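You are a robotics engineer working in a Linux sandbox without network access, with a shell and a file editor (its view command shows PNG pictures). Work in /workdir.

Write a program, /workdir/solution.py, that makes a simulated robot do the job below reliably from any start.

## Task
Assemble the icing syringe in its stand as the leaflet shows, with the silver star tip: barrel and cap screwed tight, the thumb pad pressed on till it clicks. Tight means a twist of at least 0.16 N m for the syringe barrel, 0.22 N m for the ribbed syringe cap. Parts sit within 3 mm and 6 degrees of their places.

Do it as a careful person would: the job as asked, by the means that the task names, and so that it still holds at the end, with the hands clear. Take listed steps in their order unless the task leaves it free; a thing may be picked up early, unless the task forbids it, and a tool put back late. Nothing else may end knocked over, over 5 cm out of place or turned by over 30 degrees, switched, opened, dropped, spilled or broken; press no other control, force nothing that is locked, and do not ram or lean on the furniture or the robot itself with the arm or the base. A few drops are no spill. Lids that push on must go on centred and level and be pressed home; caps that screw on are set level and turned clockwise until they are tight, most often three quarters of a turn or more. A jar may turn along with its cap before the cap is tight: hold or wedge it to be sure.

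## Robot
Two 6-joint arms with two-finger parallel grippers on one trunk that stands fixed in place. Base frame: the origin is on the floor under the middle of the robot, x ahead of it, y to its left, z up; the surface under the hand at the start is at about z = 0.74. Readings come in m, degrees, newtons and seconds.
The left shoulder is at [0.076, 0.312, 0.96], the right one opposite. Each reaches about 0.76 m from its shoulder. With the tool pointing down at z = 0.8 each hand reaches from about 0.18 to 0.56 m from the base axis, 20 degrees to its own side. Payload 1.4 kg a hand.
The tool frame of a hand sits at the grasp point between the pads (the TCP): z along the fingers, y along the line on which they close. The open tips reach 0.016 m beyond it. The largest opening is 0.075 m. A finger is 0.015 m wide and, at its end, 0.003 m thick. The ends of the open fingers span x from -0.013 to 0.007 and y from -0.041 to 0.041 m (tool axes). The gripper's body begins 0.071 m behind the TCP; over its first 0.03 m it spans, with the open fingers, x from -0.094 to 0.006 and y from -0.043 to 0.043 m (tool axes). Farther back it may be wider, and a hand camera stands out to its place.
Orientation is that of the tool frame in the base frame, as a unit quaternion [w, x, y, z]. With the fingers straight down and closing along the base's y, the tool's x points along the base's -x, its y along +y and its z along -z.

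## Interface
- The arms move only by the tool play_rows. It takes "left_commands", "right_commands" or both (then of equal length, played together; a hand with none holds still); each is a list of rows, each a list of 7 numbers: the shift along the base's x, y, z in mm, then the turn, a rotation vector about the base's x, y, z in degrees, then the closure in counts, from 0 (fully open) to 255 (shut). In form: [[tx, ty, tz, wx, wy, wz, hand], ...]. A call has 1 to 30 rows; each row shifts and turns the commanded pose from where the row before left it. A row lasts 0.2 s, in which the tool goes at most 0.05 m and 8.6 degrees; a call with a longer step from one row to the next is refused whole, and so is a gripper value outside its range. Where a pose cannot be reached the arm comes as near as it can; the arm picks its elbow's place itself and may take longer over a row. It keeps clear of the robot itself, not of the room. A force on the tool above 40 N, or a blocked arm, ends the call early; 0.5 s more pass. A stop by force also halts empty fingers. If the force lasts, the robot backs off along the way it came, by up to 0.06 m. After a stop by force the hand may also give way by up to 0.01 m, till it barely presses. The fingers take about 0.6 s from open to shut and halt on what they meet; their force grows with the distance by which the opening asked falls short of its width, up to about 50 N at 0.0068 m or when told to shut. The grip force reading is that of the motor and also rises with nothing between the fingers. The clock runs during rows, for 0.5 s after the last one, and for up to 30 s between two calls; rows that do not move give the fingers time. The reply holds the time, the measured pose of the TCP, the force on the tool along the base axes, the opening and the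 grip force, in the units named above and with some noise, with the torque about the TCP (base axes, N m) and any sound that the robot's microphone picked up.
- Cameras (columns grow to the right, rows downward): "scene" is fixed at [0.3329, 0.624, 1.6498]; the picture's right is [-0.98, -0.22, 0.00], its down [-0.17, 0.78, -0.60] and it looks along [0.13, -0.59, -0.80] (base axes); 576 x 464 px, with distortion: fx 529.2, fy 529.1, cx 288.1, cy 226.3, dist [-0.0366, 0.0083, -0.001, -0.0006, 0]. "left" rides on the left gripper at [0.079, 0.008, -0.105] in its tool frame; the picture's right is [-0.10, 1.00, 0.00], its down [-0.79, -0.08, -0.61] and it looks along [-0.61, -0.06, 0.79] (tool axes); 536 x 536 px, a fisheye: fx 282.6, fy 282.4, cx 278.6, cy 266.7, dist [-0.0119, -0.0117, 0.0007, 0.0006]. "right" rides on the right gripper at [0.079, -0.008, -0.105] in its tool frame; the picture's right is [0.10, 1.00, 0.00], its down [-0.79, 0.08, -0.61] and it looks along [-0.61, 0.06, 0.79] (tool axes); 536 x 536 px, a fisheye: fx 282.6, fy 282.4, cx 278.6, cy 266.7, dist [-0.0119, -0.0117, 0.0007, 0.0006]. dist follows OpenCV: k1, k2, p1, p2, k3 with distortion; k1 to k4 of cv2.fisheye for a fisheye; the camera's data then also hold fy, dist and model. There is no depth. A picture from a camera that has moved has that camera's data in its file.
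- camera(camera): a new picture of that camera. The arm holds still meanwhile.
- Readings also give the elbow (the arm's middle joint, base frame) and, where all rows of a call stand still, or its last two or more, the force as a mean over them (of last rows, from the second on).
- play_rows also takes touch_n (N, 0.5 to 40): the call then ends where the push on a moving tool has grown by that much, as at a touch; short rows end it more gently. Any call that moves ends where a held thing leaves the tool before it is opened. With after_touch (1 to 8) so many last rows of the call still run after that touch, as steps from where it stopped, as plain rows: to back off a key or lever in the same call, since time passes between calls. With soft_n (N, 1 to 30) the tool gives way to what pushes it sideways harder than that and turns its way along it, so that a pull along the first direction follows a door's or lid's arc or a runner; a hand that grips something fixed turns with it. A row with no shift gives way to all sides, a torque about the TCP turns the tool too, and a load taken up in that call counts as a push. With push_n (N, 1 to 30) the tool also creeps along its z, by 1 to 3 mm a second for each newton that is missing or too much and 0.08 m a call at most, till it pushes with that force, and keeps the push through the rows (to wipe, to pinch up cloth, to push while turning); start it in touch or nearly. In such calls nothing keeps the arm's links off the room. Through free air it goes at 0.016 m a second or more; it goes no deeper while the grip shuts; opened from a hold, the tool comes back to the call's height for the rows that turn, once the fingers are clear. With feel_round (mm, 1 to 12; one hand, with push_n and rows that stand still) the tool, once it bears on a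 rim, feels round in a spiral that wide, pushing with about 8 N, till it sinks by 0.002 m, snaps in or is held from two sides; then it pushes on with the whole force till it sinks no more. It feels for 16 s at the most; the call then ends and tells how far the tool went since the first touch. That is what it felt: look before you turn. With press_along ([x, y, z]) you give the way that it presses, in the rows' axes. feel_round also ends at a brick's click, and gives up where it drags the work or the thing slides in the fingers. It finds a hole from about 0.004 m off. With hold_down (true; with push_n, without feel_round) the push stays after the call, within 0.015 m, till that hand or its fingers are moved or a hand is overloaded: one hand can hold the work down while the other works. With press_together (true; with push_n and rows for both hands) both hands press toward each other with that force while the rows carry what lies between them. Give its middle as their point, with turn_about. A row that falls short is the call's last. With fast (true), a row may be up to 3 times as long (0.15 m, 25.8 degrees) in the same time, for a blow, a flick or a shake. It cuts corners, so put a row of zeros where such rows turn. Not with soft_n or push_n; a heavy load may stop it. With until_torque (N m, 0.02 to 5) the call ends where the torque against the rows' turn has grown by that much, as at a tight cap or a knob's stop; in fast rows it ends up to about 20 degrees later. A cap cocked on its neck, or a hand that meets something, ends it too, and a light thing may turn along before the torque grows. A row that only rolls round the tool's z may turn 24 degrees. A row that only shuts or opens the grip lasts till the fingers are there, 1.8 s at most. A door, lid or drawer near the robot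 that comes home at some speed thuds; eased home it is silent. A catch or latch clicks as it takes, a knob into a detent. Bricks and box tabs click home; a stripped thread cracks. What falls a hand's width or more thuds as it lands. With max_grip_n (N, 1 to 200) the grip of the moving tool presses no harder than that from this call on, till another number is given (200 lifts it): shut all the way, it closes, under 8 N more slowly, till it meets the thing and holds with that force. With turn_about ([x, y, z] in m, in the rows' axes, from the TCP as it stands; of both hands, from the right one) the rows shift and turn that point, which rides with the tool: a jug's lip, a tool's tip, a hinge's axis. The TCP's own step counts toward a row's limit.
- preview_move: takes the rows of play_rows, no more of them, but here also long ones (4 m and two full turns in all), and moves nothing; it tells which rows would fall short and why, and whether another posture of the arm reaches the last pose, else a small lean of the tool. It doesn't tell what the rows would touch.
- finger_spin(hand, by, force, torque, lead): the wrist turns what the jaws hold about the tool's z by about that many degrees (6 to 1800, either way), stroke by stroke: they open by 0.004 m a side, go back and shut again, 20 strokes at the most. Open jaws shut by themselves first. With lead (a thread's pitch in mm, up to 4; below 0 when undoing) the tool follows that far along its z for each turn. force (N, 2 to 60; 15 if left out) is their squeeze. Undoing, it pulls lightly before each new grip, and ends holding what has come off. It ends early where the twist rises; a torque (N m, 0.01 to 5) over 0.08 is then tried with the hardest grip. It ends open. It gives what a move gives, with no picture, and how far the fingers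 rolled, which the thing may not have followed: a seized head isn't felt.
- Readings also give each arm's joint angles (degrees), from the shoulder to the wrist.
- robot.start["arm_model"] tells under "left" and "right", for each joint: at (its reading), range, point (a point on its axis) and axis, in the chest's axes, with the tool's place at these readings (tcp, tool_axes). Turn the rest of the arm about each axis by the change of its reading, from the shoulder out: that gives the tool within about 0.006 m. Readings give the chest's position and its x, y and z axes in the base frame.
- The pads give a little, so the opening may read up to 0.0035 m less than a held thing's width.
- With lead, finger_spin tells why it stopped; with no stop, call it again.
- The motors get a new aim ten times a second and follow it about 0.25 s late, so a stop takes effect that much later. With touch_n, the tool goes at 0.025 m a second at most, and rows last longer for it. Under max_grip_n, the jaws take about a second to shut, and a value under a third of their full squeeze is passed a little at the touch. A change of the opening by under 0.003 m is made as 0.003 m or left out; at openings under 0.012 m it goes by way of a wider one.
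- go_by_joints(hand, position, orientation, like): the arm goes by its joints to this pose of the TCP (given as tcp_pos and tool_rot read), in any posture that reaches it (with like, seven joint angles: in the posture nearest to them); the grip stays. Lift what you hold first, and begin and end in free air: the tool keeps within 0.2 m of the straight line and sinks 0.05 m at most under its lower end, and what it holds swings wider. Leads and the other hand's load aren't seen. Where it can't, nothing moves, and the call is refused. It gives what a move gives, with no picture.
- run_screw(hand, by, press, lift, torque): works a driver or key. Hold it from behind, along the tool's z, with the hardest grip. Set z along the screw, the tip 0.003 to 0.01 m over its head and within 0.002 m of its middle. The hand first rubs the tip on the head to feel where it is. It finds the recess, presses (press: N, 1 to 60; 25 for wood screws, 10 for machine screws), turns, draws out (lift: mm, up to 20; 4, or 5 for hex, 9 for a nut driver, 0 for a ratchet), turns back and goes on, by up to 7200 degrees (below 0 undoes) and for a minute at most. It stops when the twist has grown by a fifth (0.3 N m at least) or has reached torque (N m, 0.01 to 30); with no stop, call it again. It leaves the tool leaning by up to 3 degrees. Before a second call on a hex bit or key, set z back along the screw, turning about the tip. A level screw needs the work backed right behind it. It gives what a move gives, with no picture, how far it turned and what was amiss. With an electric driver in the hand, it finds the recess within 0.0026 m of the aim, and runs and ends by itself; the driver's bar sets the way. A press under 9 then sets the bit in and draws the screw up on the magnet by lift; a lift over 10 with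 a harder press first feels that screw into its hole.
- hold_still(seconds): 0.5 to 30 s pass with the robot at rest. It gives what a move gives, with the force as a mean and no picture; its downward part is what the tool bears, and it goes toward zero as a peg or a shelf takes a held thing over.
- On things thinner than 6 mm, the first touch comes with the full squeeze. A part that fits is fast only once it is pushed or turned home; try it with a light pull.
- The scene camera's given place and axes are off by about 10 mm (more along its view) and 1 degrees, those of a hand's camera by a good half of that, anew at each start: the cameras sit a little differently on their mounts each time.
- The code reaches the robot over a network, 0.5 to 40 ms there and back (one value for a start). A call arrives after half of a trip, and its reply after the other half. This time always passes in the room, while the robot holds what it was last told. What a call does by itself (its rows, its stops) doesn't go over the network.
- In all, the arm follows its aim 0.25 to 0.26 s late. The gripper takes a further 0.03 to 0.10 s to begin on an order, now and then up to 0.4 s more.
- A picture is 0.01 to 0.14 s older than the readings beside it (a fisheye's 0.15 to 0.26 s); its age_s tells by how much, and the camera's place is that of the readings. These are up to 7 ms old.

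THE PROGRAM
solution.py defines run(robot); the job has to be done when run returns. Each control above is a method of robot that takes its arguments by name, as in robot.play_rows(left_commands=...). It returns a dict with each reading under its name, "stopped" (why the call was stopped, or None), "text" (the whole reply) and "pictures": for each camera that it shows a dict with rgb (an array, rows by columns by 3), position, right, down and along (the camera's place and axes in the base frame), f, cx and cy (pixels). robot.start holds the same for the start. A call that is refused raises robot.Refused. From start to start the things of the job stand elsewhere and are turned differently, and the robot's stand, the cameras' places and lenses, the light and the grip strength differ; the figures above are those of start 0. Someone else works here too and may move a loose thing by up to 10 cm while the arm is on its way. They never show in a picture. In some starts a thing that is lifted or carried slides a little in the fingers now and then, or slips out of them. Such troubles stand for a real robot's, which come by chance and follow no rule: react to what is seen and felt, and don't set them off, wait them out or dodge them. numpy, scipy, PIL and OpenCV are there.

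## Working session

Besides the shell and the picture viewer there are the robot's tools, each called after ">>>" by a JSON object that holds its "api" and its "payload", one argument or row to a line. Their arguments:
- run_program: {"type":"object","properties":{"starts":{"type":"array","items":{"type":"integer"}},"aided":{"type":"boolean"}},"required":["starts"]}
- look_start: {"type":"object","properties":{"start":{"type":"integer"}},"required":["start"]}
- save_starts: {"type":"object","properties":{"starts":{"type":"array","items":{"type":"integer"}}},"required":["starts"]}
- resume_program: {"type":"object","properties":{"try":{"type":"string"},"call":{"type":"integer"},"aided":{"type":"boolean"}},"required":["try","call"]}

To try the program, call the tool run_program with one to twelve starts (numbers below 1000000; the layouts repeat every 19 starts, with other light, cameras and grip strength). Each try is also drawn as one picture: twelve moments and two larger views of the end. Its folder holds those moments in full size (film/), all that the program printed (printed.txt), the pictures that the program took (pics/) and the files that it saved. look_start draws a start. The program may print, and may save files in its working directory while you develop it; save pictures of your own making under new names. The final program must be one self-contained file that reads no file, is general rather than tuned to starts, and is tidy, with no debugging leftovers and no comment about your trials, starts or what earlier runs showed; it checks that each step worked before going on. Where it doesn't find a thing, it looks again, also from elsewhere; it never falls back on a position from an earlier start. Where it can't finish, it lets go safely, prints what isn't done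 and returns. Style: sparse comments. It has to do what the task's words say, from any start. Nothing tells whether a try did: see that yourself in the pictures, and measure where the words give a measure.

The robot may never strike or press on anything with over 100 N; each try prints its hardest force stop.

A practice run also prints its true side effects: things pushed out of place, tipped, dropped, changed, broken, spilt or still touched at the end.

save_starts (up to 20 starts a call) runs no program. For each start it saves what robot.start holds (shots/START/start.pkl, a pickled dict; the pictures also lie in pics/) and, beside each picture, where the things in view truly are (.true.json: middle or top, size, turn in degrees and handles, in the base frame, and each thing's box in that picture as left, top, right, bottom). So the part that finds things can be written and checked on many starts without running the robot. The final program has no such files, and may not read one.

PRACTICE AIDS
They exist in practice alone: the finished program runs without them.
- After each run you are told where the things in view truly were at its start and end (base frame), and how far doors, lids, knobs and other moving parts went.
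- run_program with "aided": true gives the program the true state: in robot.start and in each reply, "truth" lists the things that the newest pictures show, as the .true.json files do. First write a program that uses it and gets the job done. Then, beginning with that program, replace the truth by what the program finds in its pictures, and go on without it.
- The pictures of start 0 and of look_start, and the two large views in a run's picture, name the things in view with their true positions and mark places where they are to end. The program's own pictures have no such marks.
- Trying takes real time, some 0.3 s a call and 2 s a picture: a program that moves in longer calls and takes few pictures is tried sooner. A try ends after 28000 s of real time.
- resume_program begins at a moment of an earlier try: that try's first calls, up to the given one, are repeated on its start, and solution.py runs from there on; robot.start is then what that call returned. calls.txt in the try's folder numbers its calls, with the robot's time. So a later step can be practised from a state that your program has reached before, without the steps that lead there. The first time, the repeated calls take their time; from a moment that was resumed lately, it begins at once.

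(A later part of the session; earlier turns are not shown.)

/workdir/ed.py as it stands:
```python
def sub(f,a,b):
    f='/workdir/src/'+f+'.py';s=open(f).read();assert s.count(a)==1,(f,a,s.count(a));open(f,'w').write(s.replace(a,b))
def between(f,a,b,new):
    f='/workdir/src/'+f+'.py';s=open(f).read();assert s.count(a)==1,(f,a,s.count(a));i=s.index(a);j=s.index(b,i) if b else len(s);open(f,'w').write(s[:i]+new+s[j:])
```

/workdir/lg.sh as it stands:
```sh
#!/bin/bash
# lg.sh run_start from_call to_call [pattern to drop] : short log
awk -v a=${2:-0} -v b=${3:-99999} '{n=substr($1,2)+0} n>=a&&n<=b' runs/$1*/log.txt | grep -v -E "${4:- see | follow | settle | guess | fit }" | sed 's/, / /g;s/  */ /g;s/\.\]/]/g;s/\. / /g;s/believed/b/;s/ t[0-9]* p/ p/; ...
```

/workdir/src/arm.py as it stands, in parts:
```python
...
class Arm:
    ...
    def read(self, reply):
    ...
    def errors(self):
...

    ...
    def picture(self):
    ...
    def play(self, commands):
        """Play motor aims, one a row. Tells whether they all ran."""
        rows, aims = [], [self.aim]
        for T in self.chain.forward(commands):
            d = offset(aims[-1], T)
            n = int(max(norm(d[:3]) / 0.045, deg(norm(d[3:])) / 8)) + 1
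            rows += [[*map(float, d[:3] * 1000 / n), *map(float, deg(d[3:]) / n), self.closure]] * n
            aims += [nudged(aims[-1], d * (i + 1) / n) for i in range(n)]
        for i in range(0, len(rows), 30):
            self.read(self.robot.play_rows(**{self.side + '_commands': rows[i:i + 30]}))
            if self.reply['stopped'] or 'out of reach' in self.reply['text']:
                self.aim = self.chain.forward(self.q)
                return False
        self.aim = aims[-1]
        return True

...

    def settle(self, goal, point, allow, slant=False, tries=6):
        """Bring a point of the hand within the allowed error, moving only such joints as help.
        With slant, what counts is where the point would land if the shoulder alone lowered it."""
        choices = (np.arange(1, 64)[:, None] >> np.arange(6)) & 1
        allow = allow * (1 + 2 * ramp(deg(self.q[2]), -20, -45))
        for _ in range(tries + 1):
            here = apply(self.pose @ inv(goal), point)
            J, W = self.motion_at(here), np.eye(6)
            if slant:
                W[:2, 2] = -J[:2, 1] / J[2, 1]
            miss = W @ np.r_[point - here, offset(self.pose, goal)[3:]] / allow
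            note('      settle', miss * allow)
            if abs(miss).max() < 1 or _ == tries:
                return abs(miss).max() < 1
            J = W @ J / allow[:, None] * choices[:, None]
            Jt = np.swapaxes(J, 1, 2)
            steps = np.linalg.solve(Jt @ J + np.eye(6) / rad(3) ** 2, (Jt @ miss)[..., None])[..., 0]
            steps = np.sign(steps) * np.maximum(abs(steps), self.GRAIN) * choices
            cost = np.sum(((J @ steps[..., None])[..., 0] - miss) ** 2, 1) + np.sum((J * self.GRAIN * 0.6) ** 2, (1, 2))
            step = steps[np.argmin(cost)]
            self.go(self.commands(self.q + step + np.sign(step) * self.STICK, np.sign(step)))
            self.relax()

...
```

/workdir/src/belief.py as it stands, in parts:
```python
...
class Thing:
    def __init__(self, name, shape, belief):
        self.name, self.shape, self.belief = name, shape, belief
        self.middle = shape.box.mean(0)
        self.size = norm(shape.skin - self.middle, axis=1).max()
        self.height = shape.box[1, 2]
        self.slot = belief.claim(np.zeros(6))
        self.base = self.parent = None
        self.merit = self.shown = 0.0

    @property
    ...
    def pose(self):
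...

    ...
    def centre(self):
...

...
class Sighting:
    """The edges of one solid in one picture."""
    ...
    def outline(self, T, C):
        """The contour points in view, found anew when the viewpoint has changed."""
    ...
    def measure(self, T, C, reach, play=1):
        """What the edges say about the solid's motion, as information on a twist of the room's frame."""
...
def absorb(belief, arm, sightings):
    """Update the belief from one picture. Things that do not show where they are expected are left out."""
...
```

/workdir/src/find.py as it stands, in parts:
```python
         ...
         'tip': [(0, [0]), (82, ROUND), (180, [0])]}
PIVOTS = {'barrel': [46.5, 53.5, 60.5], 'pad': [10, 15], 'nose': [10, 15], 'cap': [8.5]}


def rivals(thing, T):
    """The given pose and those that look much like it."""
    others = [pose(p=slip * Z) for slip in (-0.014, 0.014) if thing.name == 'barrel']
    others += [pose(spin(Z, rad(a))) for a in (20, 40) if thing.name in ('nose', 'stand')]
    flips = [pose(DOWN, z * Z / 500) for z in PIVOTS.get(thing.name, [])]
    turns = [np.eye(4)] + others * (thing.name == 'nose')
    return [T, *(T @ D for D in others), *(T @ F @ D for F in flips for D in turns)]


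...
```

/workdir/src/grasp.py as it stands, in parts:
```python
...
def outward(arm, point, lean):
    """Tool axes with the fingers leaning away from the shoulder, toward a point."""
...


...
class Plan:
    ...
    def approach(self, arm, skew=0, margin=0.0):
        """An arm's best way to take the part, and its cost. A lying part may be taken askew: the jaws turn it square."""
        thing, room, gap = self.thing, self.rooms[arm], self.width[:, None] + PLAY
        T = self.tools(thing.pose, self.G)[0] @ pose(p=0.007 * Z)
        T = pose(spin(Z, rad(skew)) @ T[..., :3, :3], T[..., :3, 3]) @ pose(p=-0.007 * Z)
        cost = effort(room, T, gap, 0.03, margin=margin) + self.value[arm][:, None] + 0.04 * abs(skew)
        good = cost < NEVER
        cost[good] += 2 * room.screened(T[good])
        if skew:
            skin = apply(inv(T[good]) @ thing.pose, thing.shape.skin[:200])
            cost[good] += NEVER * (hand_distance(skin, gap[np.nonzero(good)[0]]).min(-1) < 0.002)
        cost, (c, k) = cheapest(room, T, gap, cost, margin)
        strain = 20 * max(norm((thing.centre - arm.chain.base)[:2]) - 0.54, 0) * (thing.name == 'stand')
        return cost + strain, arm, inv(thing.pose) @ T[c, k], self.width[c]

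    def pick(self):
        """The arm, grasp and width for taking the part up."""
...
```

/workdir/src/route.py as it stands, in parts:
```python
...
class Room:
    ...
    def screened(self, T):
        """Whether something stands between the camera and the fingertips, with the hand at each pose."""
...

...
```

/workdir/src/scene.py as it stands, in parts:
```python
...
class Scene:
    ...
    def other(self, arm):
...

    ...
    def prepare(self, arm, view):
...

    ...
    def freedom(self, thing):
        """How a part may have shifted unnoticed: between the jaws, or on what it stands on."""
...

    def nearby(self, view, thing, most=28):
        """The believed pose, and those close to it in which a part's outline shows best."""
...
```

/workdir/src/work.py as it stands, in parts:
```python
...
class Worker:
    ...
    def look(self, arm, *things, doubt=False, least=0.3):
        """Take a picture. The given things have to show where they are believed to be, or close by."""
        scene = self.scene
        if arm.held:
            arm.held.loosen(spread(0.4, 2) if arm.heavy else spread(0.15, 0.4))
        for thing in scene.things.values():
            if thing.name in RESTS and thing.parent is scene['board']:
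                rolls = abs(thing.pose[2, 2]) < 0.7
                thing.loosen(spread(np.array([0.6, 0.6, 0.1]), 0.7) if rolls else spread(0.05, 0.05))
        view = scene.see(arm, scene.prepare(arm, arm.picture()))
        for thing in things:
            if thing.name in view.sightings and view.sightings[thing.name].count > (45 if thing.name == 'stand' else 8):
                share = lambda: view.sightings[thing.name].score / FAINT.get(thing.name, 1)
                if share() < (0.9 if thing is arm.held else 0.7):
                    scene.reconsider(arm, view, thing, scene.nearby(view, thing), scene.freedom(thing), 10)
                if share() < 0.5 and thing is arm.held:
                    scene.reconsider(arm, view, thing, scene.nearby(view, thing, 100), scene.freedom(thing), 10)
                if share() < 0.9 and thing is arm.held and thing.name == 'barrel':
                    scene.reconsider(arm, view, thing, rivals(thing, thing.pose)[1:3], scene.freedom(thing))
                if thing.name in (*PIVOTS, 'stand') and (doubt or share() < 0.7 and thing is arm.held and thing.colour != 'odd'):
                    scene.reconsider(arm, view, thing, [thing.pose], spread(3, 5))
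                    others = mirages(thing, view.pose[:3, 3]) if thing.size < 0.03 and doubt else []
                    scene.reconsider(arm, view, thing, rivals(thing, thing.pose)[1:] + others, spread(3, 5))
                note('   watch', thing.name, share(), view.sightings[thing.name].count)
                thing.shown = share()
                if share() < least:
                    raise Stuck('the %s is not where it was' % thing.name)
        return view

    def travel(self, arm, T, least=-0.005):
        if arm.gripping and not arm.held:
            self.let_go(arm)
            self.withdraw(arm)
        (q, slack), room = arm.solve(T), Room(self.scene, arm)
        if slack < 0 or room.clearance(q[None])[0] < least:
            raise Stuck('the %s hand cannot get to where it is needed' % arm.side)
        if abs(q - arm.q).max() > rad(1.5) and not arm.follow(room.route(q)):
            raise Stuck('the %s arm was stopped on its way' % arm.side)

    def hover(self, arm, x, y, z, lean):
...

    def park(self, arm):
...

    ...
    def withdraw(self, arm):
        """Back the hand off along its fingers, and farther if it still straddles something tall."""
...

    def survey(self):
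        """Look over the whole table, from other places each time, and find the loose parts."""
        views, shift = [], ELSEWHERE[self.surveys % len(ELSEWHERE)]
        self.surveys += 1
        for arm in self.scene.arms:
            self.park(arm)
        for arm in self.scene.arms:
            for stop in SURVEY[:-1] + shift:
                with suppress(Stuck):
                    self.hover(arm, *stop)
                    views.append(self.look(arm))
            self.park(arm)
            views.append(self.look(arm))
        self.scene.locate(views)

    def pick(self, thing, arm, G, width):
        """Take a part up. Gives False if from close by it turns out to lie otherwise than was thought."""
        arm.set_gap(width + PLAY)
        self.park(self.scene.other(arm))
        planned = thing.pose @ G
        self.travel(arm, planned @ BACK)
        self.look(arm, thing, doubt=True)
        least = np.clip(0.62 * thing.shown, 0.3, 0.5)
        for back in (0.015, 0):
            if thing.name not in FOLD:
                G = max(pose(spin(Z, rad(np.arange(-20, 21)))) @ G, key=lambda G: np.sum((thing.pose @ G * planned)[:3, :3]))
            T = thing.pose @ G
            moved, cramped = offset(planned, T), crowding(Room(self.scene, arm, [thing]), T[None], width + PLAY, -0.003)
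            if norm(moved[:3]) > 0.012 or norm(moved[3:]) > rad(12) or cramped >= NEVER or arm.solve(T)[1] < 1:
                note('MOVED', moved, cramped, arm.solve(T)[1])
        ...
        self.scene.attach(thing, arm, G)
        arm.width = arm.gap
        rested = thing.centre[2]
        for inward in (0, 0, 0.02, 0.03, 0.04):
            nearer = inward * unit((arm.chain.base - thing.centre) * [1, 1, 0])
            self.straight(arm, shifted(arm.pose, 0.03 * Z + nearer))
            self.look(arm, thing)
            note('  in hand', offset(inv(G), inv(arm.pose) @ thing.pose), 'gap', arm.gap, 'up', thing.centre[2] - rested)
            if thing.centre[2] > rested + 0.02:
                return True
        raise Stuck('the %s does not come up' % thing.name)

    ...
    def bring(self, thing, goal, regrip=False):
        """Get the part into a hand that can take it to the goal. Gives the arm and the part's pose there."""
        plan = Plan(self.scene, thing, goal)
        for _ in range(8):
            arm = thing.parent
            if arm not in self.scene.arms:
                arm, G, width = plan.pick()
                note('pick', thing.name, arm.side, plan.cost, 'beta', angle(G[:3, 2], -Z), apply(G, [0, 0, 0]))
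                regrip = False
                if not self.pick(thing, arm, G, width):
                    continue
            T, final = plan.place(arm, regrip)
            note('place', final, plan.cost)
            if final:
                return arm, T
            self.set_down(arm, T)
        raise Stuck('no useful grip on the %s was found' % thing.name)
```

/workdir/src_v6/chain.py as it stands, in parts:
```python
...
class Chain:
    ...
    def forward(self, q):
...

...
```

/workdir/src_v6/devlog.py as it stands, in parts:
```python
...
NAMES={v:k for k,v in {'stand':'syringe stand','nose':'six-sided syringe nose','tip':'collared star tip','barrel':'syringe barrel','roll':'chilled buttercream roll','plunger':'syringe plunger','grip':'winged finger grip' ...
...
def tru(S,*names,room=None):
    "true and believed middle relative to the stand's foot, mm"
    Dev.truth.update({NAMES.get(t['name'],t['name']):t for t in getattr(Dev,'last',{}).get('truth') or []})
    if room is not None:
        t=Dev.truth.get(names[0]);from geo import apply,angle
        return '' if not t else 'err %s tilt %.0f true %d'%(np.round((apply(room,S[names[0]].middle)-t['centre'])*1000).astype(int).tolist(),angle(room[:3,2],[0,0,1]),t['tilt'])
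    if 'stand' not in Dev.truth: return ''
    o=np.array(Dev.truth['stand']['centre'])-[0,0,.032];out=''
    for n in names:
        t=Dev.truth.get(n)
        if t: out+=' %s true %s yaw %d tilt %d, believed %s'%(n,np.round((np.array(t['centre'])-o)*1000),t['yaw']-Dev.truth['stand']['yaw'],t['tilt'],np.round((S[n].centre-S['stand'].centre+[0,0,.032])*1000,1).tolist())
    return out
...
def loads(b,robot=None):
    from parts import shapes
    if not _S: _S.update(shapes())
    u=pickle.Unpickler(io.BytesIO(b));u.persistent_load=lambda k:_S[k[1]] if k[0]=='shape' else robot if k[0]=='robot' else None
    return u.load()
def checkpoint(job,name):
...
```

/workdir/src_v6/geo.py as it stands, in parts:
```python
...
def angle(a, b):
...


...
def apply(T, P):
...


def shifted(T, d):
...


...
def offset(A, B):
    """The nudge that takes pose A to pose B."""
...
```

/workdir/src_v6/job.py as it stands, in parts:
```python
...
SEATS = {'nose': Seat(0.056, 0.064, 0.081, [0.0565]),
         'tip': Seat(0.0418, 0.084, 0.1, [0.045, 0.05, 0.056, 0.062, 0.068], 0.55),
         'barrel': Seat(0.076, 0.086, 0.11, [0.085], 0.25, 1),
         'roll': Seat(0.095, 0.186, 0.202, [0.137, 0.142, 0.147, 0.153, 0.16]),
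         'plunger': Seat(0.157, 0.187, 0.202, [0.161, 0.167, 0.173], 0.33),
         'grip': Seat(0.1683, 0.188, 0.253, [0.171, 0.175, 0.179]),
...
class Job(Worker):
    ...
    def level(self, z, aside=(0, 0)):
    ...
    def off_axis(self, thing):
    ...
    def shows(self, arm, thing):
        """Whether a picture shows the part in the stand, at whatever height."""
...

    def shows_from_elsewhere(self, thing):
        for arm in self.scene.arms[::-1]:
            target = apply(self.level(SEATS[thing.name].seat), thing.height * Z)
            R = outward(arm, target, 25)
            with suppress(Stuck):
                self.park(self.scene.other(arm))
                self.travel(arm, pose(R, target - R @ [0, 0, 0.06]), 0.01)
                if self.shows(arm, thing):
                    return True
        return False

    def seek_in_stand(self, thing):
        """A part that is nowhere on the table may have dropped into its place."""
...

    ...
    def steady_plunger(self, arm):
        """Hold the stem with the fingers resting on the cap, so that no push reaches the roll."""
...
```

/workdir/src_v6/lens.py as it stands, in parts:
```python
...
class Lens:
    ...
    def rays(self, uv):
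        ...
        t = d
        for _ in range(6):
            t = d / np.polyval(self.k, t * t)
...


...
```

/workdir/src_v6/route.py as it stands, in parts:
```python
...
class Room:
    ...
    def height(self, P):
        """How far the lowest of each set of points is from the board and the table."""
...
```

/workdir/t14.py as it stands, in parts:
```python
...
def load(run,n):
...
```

```bash
cd /workdir && c=$(grep "checkpoint barrel" runs/050_start52/log.txt | cut -d' ' -f1 | tr -d c); N=50 W=150 ./lg.sh 050_start52 $c 183 " follow | see | fit " | grep -v "guess barrel.* 0\.[0-3][0-9]* [0-9.]* \["; python t17.py 2>/dev/null | head -0; sed -n 1,12p t17.py
```

```text
c121 p35 watch stand 0.9056 416.6
c121 p35 guess tip 0.8427 0.8617 100.3 [0.4 -0.8 -0.4 | -0.2 -0.4 0.0]
c121 p35 guess tip 0.8427 0.8368 101.7 [0.0 -0.3 -2.8 | -0.1 -0.3 0.0]
c121 p35 guess tip 0.8427 0.2276 167.8 [0.0 0.0 0.0 | -0.0 -0.0 -0.0]
c121 p35 CHECK tip 0.8427 101.3 0 [0.0 -0.1 0.0 | 0.2 -0.2 0.0] tip true [ 0 0 68] tilt 0 b [0.0 -0.2 68.3]
c121 p35 DONE tip tip true [ 0 0 68] tilt 0 b [0.0 -0.2 68.3]
c121 p35 === checkpoint barrel
c121 p35 pick barrel left 3.364 beta 84 [-0.0086 0.005 0.112 ]
c125 p36 guess barrel 0.5606 0.5685 626.8 [-0.0 0.1 0.1 | 0.1 -0.1 0.1]
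c125 p36 guess barrel 0.5606 0.4066 622.4 [0.1 0.1 -0.1 | 0.0 -0.1 0.1]
c125 p36 guess barrel 0.5606 0.4472 610.4 [-0.3 0.2 0.4 | -0.1 0.0 0.1]
c125 p36 guess barrel 0.5606 0.4405 627.9 [-0.0 0.4 0.6 | 0.5 -0.5 0.2]
c125 p36 watch barrel 0.8625 625.9
c127 p37 watch barrel 0.9203 649.5
c129 p38 watch barrel 0.9557 653
c129 p38 settle [0.9 0.8 0.1 | 0.3 -0.3 -0.1]
c129 p38 settled [-0.9 -0.8 -0.1 | -0.3 0.3 0.1]
c130 p38 gap 0.0382 0.0388 21.4
c132 p39 watch barrel 1.068 616
c132 p39 in hand [-1.3 0.5 0.1 | -0.0 -0.2 0.3] gap 0.0382 up 0.02802
c132 p39 place False 2.933
c135 p40 guess barrel 0.1619 0.6482 628 [0.4 2.1 -0.7 | 1.4 -0.2 -0.1]
c135 p40 guess barrel 0.1619 0.6503 625 [-0.4 -0.9 0.4 | 1.4 -0.2 -0.1]
c135 p40 guess barrel 0.1619 0.6481 625 [0.0 0.6 -0.1 | -2.5 0.8 0.1]
c135 p40 guess barrel 0.1619 0.4931 593 [0.4 2.2 -0.5 | 1.5 -0.2 -0.1]
c135 p40 watch barrel 1.001 625
c137 p41 watch barrel 0.9411 627
c138 p41 down [0.3 -0.2 -0.4 | -0.2 -0.2 -0.1]
c142 p42 watch barrel 0.9711 602.5
c142 p42 left [0.2 -0.7 -0.1 | -0.1 0.1 -0.2]
c142 p42 pick barrel right 0.4005 beta 0 [0 0 0.0629]
c148 p43 guess barrel 0.4351 0.4483 555.7 [0.2 0.1 -0.1 | 0.0 -0.1 0.0]
c148 p43 guess barrel 0.4351 0.4436 557.7 [0.2 0.1 -0.1 | 0.0 -0.1 0.0]
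c148 p43 guess barrel 0.4351 0.4453 556.4 [0.2 0.1 -0.0 | 0.0 -0.1 0.0]
c148 p43 guess barrel 0.4351 0.4444 558.7 [0.2 0.1 -0.1 | 0.0 -0.1 0.0]
c148 p43 guess barrel 0.4351 0.4433 558.4 [0.2 0.1 -0.1 | 0.0 -0.1 0.0]
c148 p43 guess barrel 0.4351 0.4409 556.7 [0.2 0.1 -0.0 | 0.0 -0.1 0.0]
c148 p43 guess barrel 0.4351 0.4317 542.4 [0.9 0.5 -0.3 | 0.2 -0.6 0.0]
c148 p43 watch barrel 0.6693 562.7
c150 p44 watch barrel 0.7775 602.7
c152 p45 watch barrel 0.8685 572.7
"t17.py run name n...: belief after the picture against the truth, relative to the stand"
from t14 import *
import glob
run,name=sys.argv[1:3]
for n in map(int,sys.argv[3:]):
    job,arm=load(run,n);truth=pickle.load(open(glob.glob('/workdir/runs/%s*'%run)[0]+'/st/%03d.pkl'%n,'rb'))[3]
    Dev.last={'truth':truth};S=job.scene;t=S[name]
    try: v=job.look(arm,t)
    except Stuck as e: print(e)
    J=t.jacobian()-job.stand.jacobian();A=np.linalg.inv(twists(np.eye(3),apply(t.pose,t.middle)));sd=np.sqrt(np.diag(A@J@S.belief.P@J.T@A.T))
    print(n,tru(S,name),'tilt %.1f'%angle(t.pose[:3,2],Z),'sd',fmt(sd))
```

```bash
cd /workdir && N=34 W=170 ./lg.sh 050_start52 153 183 " follow | see | fit "; python t17.py 050_start52 barrel 45 46 47 48 49; python t34.py 050_start52:barrel:45 050_start52:barrel:46 050_start52:barrel:47 050_start52:barrel:48 050_start52:barrel:49
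```

```text
c153 p45 gap 0.0432 0.044 21.5
c155 p46 watch barrel 0.9938 427.8
c155 p46 in hand [0.1 -0.2 0.0 | 0.2 -0.1 0.0] gap 0.0432 up 0.02952
c155 p46 place True 0.2083
c157 p47 guess barrel 0.2061 0.3684 408.7 [0.1 3.6 0.9 | 3.3 0.0 -0.1]
c157 p47 guess barrel 0.2061 0.3454 405.4 [0.1 0.1 0.5 | 0.3 -0.2 -0.0]
c157 p47 guess barrel 0.2061 0.3649 396.4 [-0.0 0.7 -1.5 | -0.1 0.1 0.1]
c157 p47 guess barrel 0.2061 0.407 446.9 [-0.5 -1.2 -0.2 | -1.3 0.7 0.1]
c157 p47 guess barrel 0.2061 0.3837 413.2 [-0.1 1.6 -2.3 | 0.6 0.2 -0.0]
c157 p47 guess barrel 0.2061 0.2746 344.5 [0.0 0.0 0.0 | -0.0 0.0 -0.0]
c157 p47 guess barrel 0.3837 0.4545 462.8 [-0.3 1.1 -0.7 | 0.8 0.3 0.1]
c157 p47 guess barrel 0.3837 0.3343 379 [-0.1 0.3 -0.4 | 0.2 0.4 0.0]
c157 p47 watch barrel 0.5903 413.2
c157 p47 watch stand 0.8008 376.3
c158 p47 settle [11.8 21.1 -26.6 | 1.9 -0.3 0.0]
c160 p47 settle [12.7 21.7 -28.4 | 2.0 -0.4 -0.0]
c162 p47 settle [12.2 21.7 -28.1 | 2.0 -0.4 0.0]
c164 p47 settle [12.3 21.5 -28.1 | 2.1 -0.4 -0.0]
c166 p47 settle [12.1 21.6 -28.2 | 2.1 -0.4 0.0]
c168 p47 settle [12.1 21.3 -28.1 | 2.1 -0.5 0.0]
c170 p47 settle [11.9 21.2 -28.1 | 2.0 -0.4 0.0]
c171 p48 guess barrel 0.316 0.4002 409.5 [-0.1 1.4 -0.5 | 1.4 0.2 0.0]
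c171 p48 guess barrel 0.316 0.3559 389.8 [-0.2 -0.3 -0.6 | -0.5 0.3 0.0]
c171 p48 guess barrel 0.316 0.4101 456.7 [-0.4 0.7 0.1 | 1.2 0.5 0.0]
c171 p48 guess barrel 0.316 0.2839 331 [-0.0 0.0 0.0 | -0.0 -0.0 0.0]
c171 p48 guess barrel 0.316 0.2659 331 [0.0 -0.0 0.0 | -0.0 -0.0 0.0]
c171 p48 guess barrel 0.316 0.2477 316.8 [-0.0 0.0 -0.0 | -0.0 -0.0 0.0]
c171 p48 guess barrel 0.316 0.4002 409.5 [-0.1 1.4 -0.5 | 1.4 0.2 0.0]
c171 p48 guess barrel 0.316 0.534 61 [-0.6 2.0 1.4 | 1.4 0.6 0.5]
c171 p48 guess barrel 0.316 0.4659 52 [-1.0 1.4 0.8 | 0.7 1.0 0.7]
c171 p48 guess barrel 0.316 0.3494 68 [-0.6 0.6 -1.8 | -0.7 0.6 0.4]
c171 p48 guess barrel 0.316 0.3559 389.8 [-0.2 -0.3 -0.6 | -0.5 0.3 0.0]
c171 p48 guess barrel 0.316 0.4908 65 [-1.1 -4.1 -5.6 | -3.4 0.9 0.7]
c171 p48 guess barrel 0.316 0.4137 456.3 [-0.3 1.7 -0.6 | 1.2 0.4 0.0]
45  barrel true [  72. -204.   56.] yaw 157 tilt 0, believed [72.2, -204.9, 56.0] tilt 0.1 sd [1.3 0.5 0.6 | 0.2 0.2 3.0]
46  barrel true [  73. -204.   85.] yaw 157 tilt 0, believed [73.1, -205.1, 85.6] tilt 0.6 sd [1.3 0.5 0.7 | 0.3 0.2 1.6]
47  barrel true [ -5.  -7. 151.] yaw -128 tilt 1, believed [-5.0, -7.7, 180.8] tilt 1.3 sd [0.5 0.5 0.6 | 0.3 0.4 1.5]
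48  barrel true [ -5.  -8. 150.] yaw -127 tilt 2, believed [-5.9, -8.7, 165.3] tilt 1.2 sd [0.4 0.5 0.6 | 0.3 0.4 1.5]
49  barrel true [  0.  -6. 153.] yaw -129 tilt 12, believed [-1.1, -5.7, 153.1] tilt 12.6 sd [0.4 0.4 0.5 | 0.3 0.4 1.5]
```

View /workdir/v/a.png

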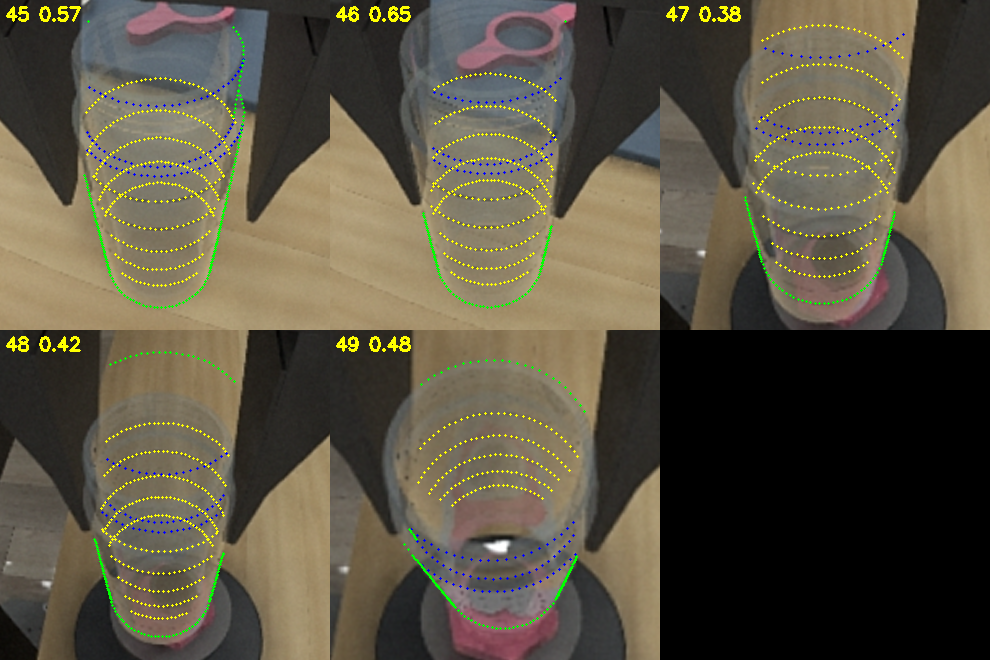

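```bash
cd /workdir && cat > t38.py <<'EOF'
"slips in the logged runs"
from t14 import *
import glob
for run in sys.argv[1:]:
  for d in sorted(glob.glob('runs/%s_*'%run)):
    prev=None
    for f in sorted(glob.glob(d+'/st/*.pkl')):
        b,side,pic,truth=pickle.load(open(f,'rb'));job=loads(b);arm=job.scene.arms[side=='right'];t=arm.held
        truth={NAMES.get(x['name'],x['name']):x for x in truth or []}
        if not t or t.name not in truth: prev=None;continue
        T=arm.chain.forward(arm.q+arm.errors()[1]);x=truth[t.name];p=apply(inv(T),np.array(x['centre']))
        dt=x['tilt']-angle(t.pose[:3,2],Z)
        if t.name=='roll': dt=min(dt,180-x['tilt']-angle(t.pose[:3,2],Z),key=abs)
        if prev and prev[0]==t.name and (norm(p-prev[1])>.0045 or abs(dt)>5) and job.off_axis(t)+max(t.centre[2]-1,0)>-1:
            print(d[5:],f[-7:-4],t.name,'tool',np.int32((p-prev[1])*1000),'world',np.int32(T[:3,:3]@(p-prev[1])*1000),'dtilt %.0f'%dt,'lean %.0f'%angle(T[:3,2],-Z),'h %.0f'%(1000*t.centre[2]-740))
        prev=t.name,p
EOF
python t38.py 047 048 050 | grep -v stand | cut -c1-120 | head -60
```

```text
047_start0 023 nose tool [-7  2  0] world [4 6 0] dtilt 1 lean 0 h 93
047_start0 031 tip tool [5 0 0] world [ 0  4 -1] dtilt 1 lean 10 h 124
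047_start0 039 barrel tool [ 3  3 -1] world [ 1  4 -2] dtilt 0 lean 59 h 80
047_start0 046 barrel tool [-5  4  1] world [-4  5 -1] dtilt 0 lean 1 h 164
047_start0 049 barrel tool [  1 -11  -1] world [-10  -3   1] dtilt -0 lean 1 h 140
047_start0 076 grip tool [-7  6  0] world [-8 -4 -1] dtilt 1 lean 12 h 257
047_start0 085 cap tool [-3 -4  1] world [-2  5 -1] dtilt -0 lean 8 h 259
047_start0 089 cap tool [ 8 -6  0] world [-8  4  0] dtilt -0 lean 2 h 192
047_start0 099 pad tool [ 0 -2  5] world [-1  2 -4] dtilt 2 lean 35 h 49
047_start11 024 nose tool [2 1 4] world [-2  0 -3] dtilt -0 lean 1 h 95
047_start11 040 barrel tool [ 2  3 -2] world [3 0 3] dtilt 1 lean 48 h 85
047_start11 047 barrel tool [0 2 4] world [-2  1 -3] dtilt 1 lean 2 h 164
047_start11 050 barrel tool [-7  1  0] world [-6 -3  0] dtilt -1 lean 1 h 141
047_start12 023 nose tool [ 2  5 -4] world [4 6 0] dtilt 1 lean 48 h 94
047_start12 034 tip tool [ 0 17 -2] world [14 10  1] dtilt -1 lean 37 h 39
047_start12 041 tip tool [11 -1 -2] world [  0   4 -10] dtilt 3 lean 83 h 126
047_start12 049 barrel tool [  0  19 -13] world [21 -4  8] dtilt 1 lean 48 h 84
047_start12 056 barrel tool [ 7 -4  0] world [-1 -8  0] dtilt 1 lean 1 h 163
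047_start12 059 barrel tool [14 10  1] world [15 -8  0] dtilt -0 lean 0 h 141
047_start12 079 roll tool [ 7 10 -3] world [ 4 13  0] dtilt -0 lean 24 h 231
047_start12 087 plunger tool [-3 23  3] world [-18  15   0] dtilt 4 lean 34 h 42
047_start12 094 plunger tool [-13   2  -9] world [-4 -7 14] dtilt 1 lean 83 h 241
047_start12 095 plunger tool [-4 -2  0] world [2 0 4] dtilt 0 lean 84 h 239
047_start12 102 grip tool [17 27 -2] world [-31   6  -1] dtilt 1 lean 13 h 256
047_start12 110 cap tool [-17  -8   0] world [-10  15   0] dtilt -1 lean 8 h 259
047_start12 113 cap tool [  8 -27   0] world [-28  -2   0] dtilt -0 lean 1 h 193
047_start13 047 nose tool [0 4 2] world [ 3 -2 -1] dtilt 1 lean 47 h 93
047_start13 049 nose tool [0 0 0] world [0 0 0] dtilt 7 lean 53 h 73
047_start13 070 barrel tool [1 1 4] world [ 0 -4 -2] dtilt -0 lean 48 h 85
047_start13 077 barrel tool [1 3 2] world [-3  1 -2] dtilt 0 lean 1 h 163
047_start13 098 plunger tool [4 4 3] world [-6 -2  2] dtilt 1 lean 60 h 243
047_start13 100 plunger tool [-3 -6 -4] world [ 3 -5  5] dtilt -1 lean 11 h 183
047_start13 113 plunger tool [ 0 -5 -2] world [ 5 -1  2] dtilt 1 lean 59 h 213
047_start13 129 grip tool [-4  1  0] world [4 0 0] dtilt -0 lean 8 h 258
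047_start13 138 cap tool [-1  5  2] world [-4 -2 -3] dtilt 0 lean 8 h 260
047_start13 141 cap tool [-11  -3   0] world [  0 -11   0] dtilt 0 lean 2 h 194
047_start17 023 nose tool [-9  3  2] world [ 9  5 -2] dtilt 1 lean 1 h 95
047_start17 031 tip tool [5 1 2] world [-1  5 -3] dtilt 2 lean 11 h 125
047_start17 039 barrel tool [13  8 -3] world [  9   5 -11] dtilt 1 lean 71 h 79
047_start17 040 barrel tool [-6  0  1] world [-1 -3  5] dtilt 0 lean 71 h 58
047_start17 046 barrel tool [ 3 -3  1] world [-2 -4 -1] dtilt 1 lean 1 h 165
047_start17 049 barrel tool [-4 -1 -1] world [ 0 -4  1] dtilt 1 lean 1 h 141
047_start17 060 roll tool [ 1 -5 -4] world [7 0 2] dtilt 0 lean 72 h 230
047_start17 061 roll tool [0 0 1] world [ 0 -1  0] dtilt 7 lean 64 h 227
047_start17 062 roll tool [  2   0 -10] world [4 7 6] dtilt 43 lean 62 h 203
047_start17 063 roll tool [-1 -8 -2] world [ 8 -2  0] dtilt 14 lean 62 h 224
047_start17 064 roll tool [-5  9  4] world [ 4  9 -4] dtilt 15 lean 3 h 180
047_start17 065 roll tool [ 5  6 -1] world [-4  7  0] dtilt 14 lean 3 h 182
047_start17 066 roll tool [ 0 -3  0] world [ 0 -2  0] dtilt -5 lean 8 h 188
047_start17 067 roll tool [ 0 -2  0] world [ 0 -2  0] dtilt 14 lean 0 h 232
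047_start17 073 roll tool [0 0 0] world [0 0 1] dtilt 14 lean 23 h 176
047_start17 074 roll tool [0 1 1] world [ 0  1 -1] dtilt 14 lean 23 h 177
047_start17 075 roll tool [ 0  1 -1] world [0 1 1] dtilt 14 lean 11 h 185
047_start17 076 roll tool [-2 -5  0] world [ 3 -4  0] dtilt 15 lean 1 h 231
047_start17 083 roll tool [0 1 0] world [0 1 0] dtilt 13 lean 11 h 194
047_start17 084 roll tool [0 2 1] world [ 0  2 -1] dtilt 14 lean 11 h 195
047_start17 085 roll tool [ 0 -1  0] world [-1 -1  0] dtilt 14 lean 1 h 199
047_start17 086 roll tool [-2 -3  0] world [ 3 -2  0] dtilt 14 lean 1 h 230
047_start17 093 roll tool [0 3 0] world [0 3 0] dtilt 14 lean 3 h 182
047_start17 094 roll tool [-1  0  0] world [ 0 -1  0] dtilt -5 lean 8 h 188
```

```bash
cd /workdir && cat > x.py <<'EOF'
from t14 import *
for n in (47,48):
    job,arm=load('050_start52',n);S=job.scene;t=S['barrel'];T0=t.pose;v=S.see(arm,S.prepare(arm,arm.picture()))
    usual=v.sightings['barrel'];b=S.belief;first=t.base,b.x,b.P
    print('near',[np.int32(offset(t.pose,T)*[1e3,1e3,1e3,57,57,57])[[2,3,4]].tolist() for T in S.nearby(v,t)])
    for dz in range(-36,18,3):
        b.x,b.P=first[1].copy(),first[2].copy();t.put(shifted(T0,dz/1000*Z),S.freedom(t),arm)
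        s=Sighting(v,t,usual.screens);absorb(b,arm,[s]);v.pose=arm.pose@arm.mount
        ks=[]
        for kind in range(3):
            q=Sighting(v,t,usual.screens);q.outline(t.pose,v.pose);m=q.points[3]==kind;q.points=[x[m] for x in q.points];q.weight=q.weight[m];q.count=q.weight.sum();q.measure(t.pose,v.pose,2,.1);ks.append('%.2f/%d'%(q.score,q.count))
        print(dz,'%.0f'%(job.height(t)*1000+56),'%.2f %d'%(s.score,s.count),*ks,end=' | ')
    print()
EOF
python x.py
```

```text
near [[0, 0, 0], [0, 3, 0], [3, 3, 0], [-11, 3, 0], [6, 0, 0], [5, 7, 0]]
-36 141 0.11 518 0.11/165 0.22/86 0.10/250 | -33 144 0.18 501 0.12/158 0.21/83 0.13/255 | -30 151 0.42 482 0.45/141 0.29/77 0.45/257 | -27 151 0.48 476 0.49/140 0.28/76 0.48/256 | -24 152 0.49 478 0.51/140 0.26/77 0.48/256 | -21 156 0.28 490 0.08/138 0.18/75 0.09/267 | -18 159 0.17 480 0.07/135 0.16/71 0.14/270 | -15 164 0.32 471 0.31/125 0.15/66 0.34/268 | -12 166 0.35 468 0.31/126 0.12/65 0.38/274 | -9 166 0.32 467 0.28/124 0.13/65 0.36/274 | -6 171 0.11 450 0.09/107 0.24/62 0.10/275 | -3 174 0.20 430 0.09/96 0.14/61 0.14/274 | 0 178 0.32 416 0.39/87 0.22/57 0.32/269 | 3 180 0.36 415 0.41/87 0.11/58 0.37/269 | 6 183 0.28 417 0.08/85 0.13/56 0.13/270 | 9 186 0.15 397 0.09/82 0.09/55 0.10/267 | 12 189 0.25 388 0.12/79 0.12/52 0.11/265 | 15 192 0.30 388 0.11/76 0.14/53 0.16/261 | 
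near [[0, 0, 0], [-1, 3, 0], [-15, 0, 0], [0, 7, 0], [3, 7, 0], [12, 7, 0]]
-36 144 0.19 503 0.11/149 0.21/84 0.12/251 | -33 147 0.19 492 0.13/146 0.20/80 0.07/257 | -30 151 0.61 456 0.64/139 0.42/77 0.60/241 | -27 151 0.61 457 0.63/138 0.43/77 0.61/241 | -24 151 0.60 456 0.62/138 0.42/77 0.61/241 | -21 151 0.56 456 0.57/138 0.38/76 0.61/242 | -18 164 0.40 458 0.38/124 0.18/66 0.48/258 | -15 165 0.42 456 0.34/124 0.17/65 0.49/259 | -12 166 0.36 453 0.29/122 0.19/65 0.45/264 | -9 171 0.28 452 0.17/110 0.20/61 0.14/271 | -6 174 0.18 436 0.18/96 0.23/60 0.11/270 | -3 178 0.36 408 0.41/85 0.25/56 0.38/258 | 0 179 0.39 408 0.38/85 0.21/56 0.43/261 | 3 183 0.29 404 0.23/84 0.10/54 0.24/265 | 6 186 0.23 399 0.21/81 0.16/53 0.11/264 | 9 189 0.18 386 0.20/78 0.08/52 0.13/260 | 12 192 0.33 376 0.32/70 0.07/50 0.36/251 | 15 195 0.27 371 0.25/72 0.14/47 0.24/252 | 
```

```bash
cd /workdir && cat > x.py <<'EOF'
from ed import *
sub('find','''def rivals(thing, T):
    """The given pose and those that look much like it."""
    others = [pose(p=slip * Z) for slip in (-0.014, 0.014) if thing.name == 'barrel']
''','''def rivals(thing, T):
    """The given pose and those that look much like it."""
    others = list(RINGS[:2]) * (thing.name == 'barrel')
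''')
sub('find',"""'cap': [8.5]}
""","""'cap': [8.5]}
RINGS = pose(p=np.outer([-1, 1, -2, 2, -3], 0.014 * Z))
""")
sub('work','rivals(thing, thing.pose)[1:3], scene.freedom(thing))','thing.pose @ RINGS, scene.freedom(thing))')
sub('arm','''            if abs(miss).max() < 1 or _ == tries:
                return abs(miss).max() < 1
''','''            if abs(miss).max() < 1 or norm((miss * allow)[:3]) > 0.012:
                return
''')
sub('arm','for _ in range(tries + 1):','for _ in range(6):')
sub('arm',', slant=False, tries=6):',', slant=False):')
# a closer look when no grasp is found; other grasps after a failed one
sub('work','''    def survey(self):''','''    def onlookers(self, point):
        """Bring one hand after the other to where it sees a point from close by."""
        for arm in sorted(self.scene.arms, key=lambda arm: norm(point - arm.chain.base)):
            R = np.array([outward(arm, point, lean) for lean in (25, 40, 10)])
            for T in pose(R, point - R @ [0, 0, 0.06]):
                with suppress(Stuck):
                    self.park(self.scene.other(arm))
                    self.travel(arm, T, 0.01)
                    yield arm
                    break

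    def survey(self):''')
between('job','    def shows_from_elsewhere','    def seek_in_stand','''    def shows_from_elsewhere(self, thing):
        top = apply(self.level(SEATS[thing.name].seat), thing.height * Z)
        return any(self.shows(arm, thing) for arm in self.onlookers(top))

''')
sub('work','''                arm, G, width = plan.pick()
''','''                try:
                    arm, G, width = plan.pick()
                except Stuck:
                    for arm in self.onlookers(thing.centre):
                        self.look(arm, thing, doubt=True)
                    arm, G, width = plan.pick()
''')
sub('work','''        planned = thing.pose @ G
        self.travel''','''        planned = thing.pose @ G
        thing.failed.append(planned)
        self.travel''')
sub('work','''                self.withdraw(arm)
                return False
''','''                self.withdraw(arm)
                thing.failed.pop()
                return False
''')
sub('work','''            if thing.centre[2] > rested + 0.02:
''','''            if thing.centre[2] > rested + 0.02:
                thing.failed.clear()
''')
sub('belief','''        self.merit = self.shown = 0.0
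''','''        self.merit, self.shown, self.failed = 0.0, 0.0, []
''')
sub('grasp','''        cost[good] += 2 * room.screened(T[good])
''','''        cost[good] += 2 * room.screened(T[good]) + sum(0.6 * (norm(T[good] - F, axis=(1, 2)) < 0.3) for F in thing.failed)
''')
sub('devlog','''    return u.load()''','''    job=u.load()
    for t in job.scene.things.values(): t.__dict__.setdefault('failed',[])
    return job''')
EOF
python x.py; grep -n "settle(" src/*.py | cut -c1-110; python t17.py 050_start52 barrel 47 48;  python t17.py 050_start56 pad 124; cat > x.py <<'EOF'
from t14 import *
for run,n in (('050_start56',122),('050_start57',95),('050_start57',105),('048_start19',104),('050_start54',94)):
    job,arm=load(run,n);t=job.scene['pad'];a=angle(t.pose[:3,2],Z);t0=time.time();job.look(arm,t,doubt=True);print(run,n,'%.0f -> %.0f shown %.2f  %.1fs'%(a,angle(t.pose[:3,2],Z),t.shown,time.time()-t0))
EOF
python x.py
```

```text
src/arm.py:178:    def settle(self, goal, point, allow, slant=False):
src/job.py:93:        arm.settle(above, (above @ inv(tool) @ T)[:3, 3], spread(np.array([150, 150, 400]) * hei
src/job.py:284:        arm.settle(at(0, 0.003), at(0, 0.003)[:3, 3], spread(np.array([1.5, 1.5, 2]), 2))
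src/job.py:300:        arm.settle(at(0.004), apply(at(0.004), FINGERTIPS), spread(np.array([1.5, 1.5, 2]), 3))
src/work.py:129:        arm.settle(thing.pose @ G, (thing.pose @ G)[:3, 3], spread(np.array([1.5, 1.5, 1.2]), 
47  barrel true [ -5.  -7. 151.] yaw -128 tilt 1, believed [-5.6, -7.4, 151.7] tilt 1.1 sd [0.4 0.4 0.5 | 0.3 0.3 1.5]
48  barrel true [ -5.  -8. 150.] yaw -127 tilt 2, believed [-5.9, -8.4, 151.0] tilt 2.0 sd [0.4 0.4 0.5 | 0.2 0.3 1.5]
124  pad true [  -9. -238.   10.] yaw -128 tilt 180, believed [-5.8, -234.1, 1.8] tilt 61.6 sd [16.6 3.2 4.8 | 2.9 4.1 4.9]
050_start56 122 54 -> 177 shown 0.44  0.9s
050_start57 95 179 -> 180 shown 0.73  0.3s
050_start57 105 180 -> 180 shown 0.42  0.2s
048_start19 104 180 -> 180 shown 0.44  0.2s
050_start54 94 1 -> 1 shown 0.81  0.3s
```

```bash
cd /workdir && cat > x.py <<'EOF'
from ed import *
sub('devlog','''        if t: out+=' %s true''','''        if t and S[n].known: out+=' %s true''')
sub('job','''            self.park(arm)
            self.steady_plunger(self.scene.other(arm))
''','''            self.hover(arm, 0.38, 0.33, 0.85, 10)
            self.steady_plunger(self.scene.other(arm))
''')
sub('arm','''            self.read(self.robot.play_rows(**{self.side + '_commands': rows[i:i + 30]}))
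''','''            try:
                self.read(self.robot.play_rows(**{self.side + '_commands': rows[i:i + 30]}))
            except self.robot.Refused:
                self.aim = aims[i]
                return False
''')
EOF
python x.py; cat sm.sh
```

```text
#!/bin/bash
# sm.sh run [pattern]: one-line events of all starts of a run
for d in runs/$1*; do echo "== $d"; grep -E "${2:-STUCK|RETRY|MOVED|TIGHT|CHECK|TEXT|REFUSED|Error}" $d/log.txt | sed 's/, / /g;s/  */ /g;s/\.\]/]/g;s/\. / /g;s/believed/b/;s/ t[0-9]* p/ p/;s/ yaw -*[0-9]*//' | grep -v "None stops so far" | sed "s,np.float64,," | cut -c1-${3:-120} | head -${N:-14}; tail -1 $d/log.txt | cut -c1-60; grep -A12 Traceback $d/printed.txt | tail -5; done
```

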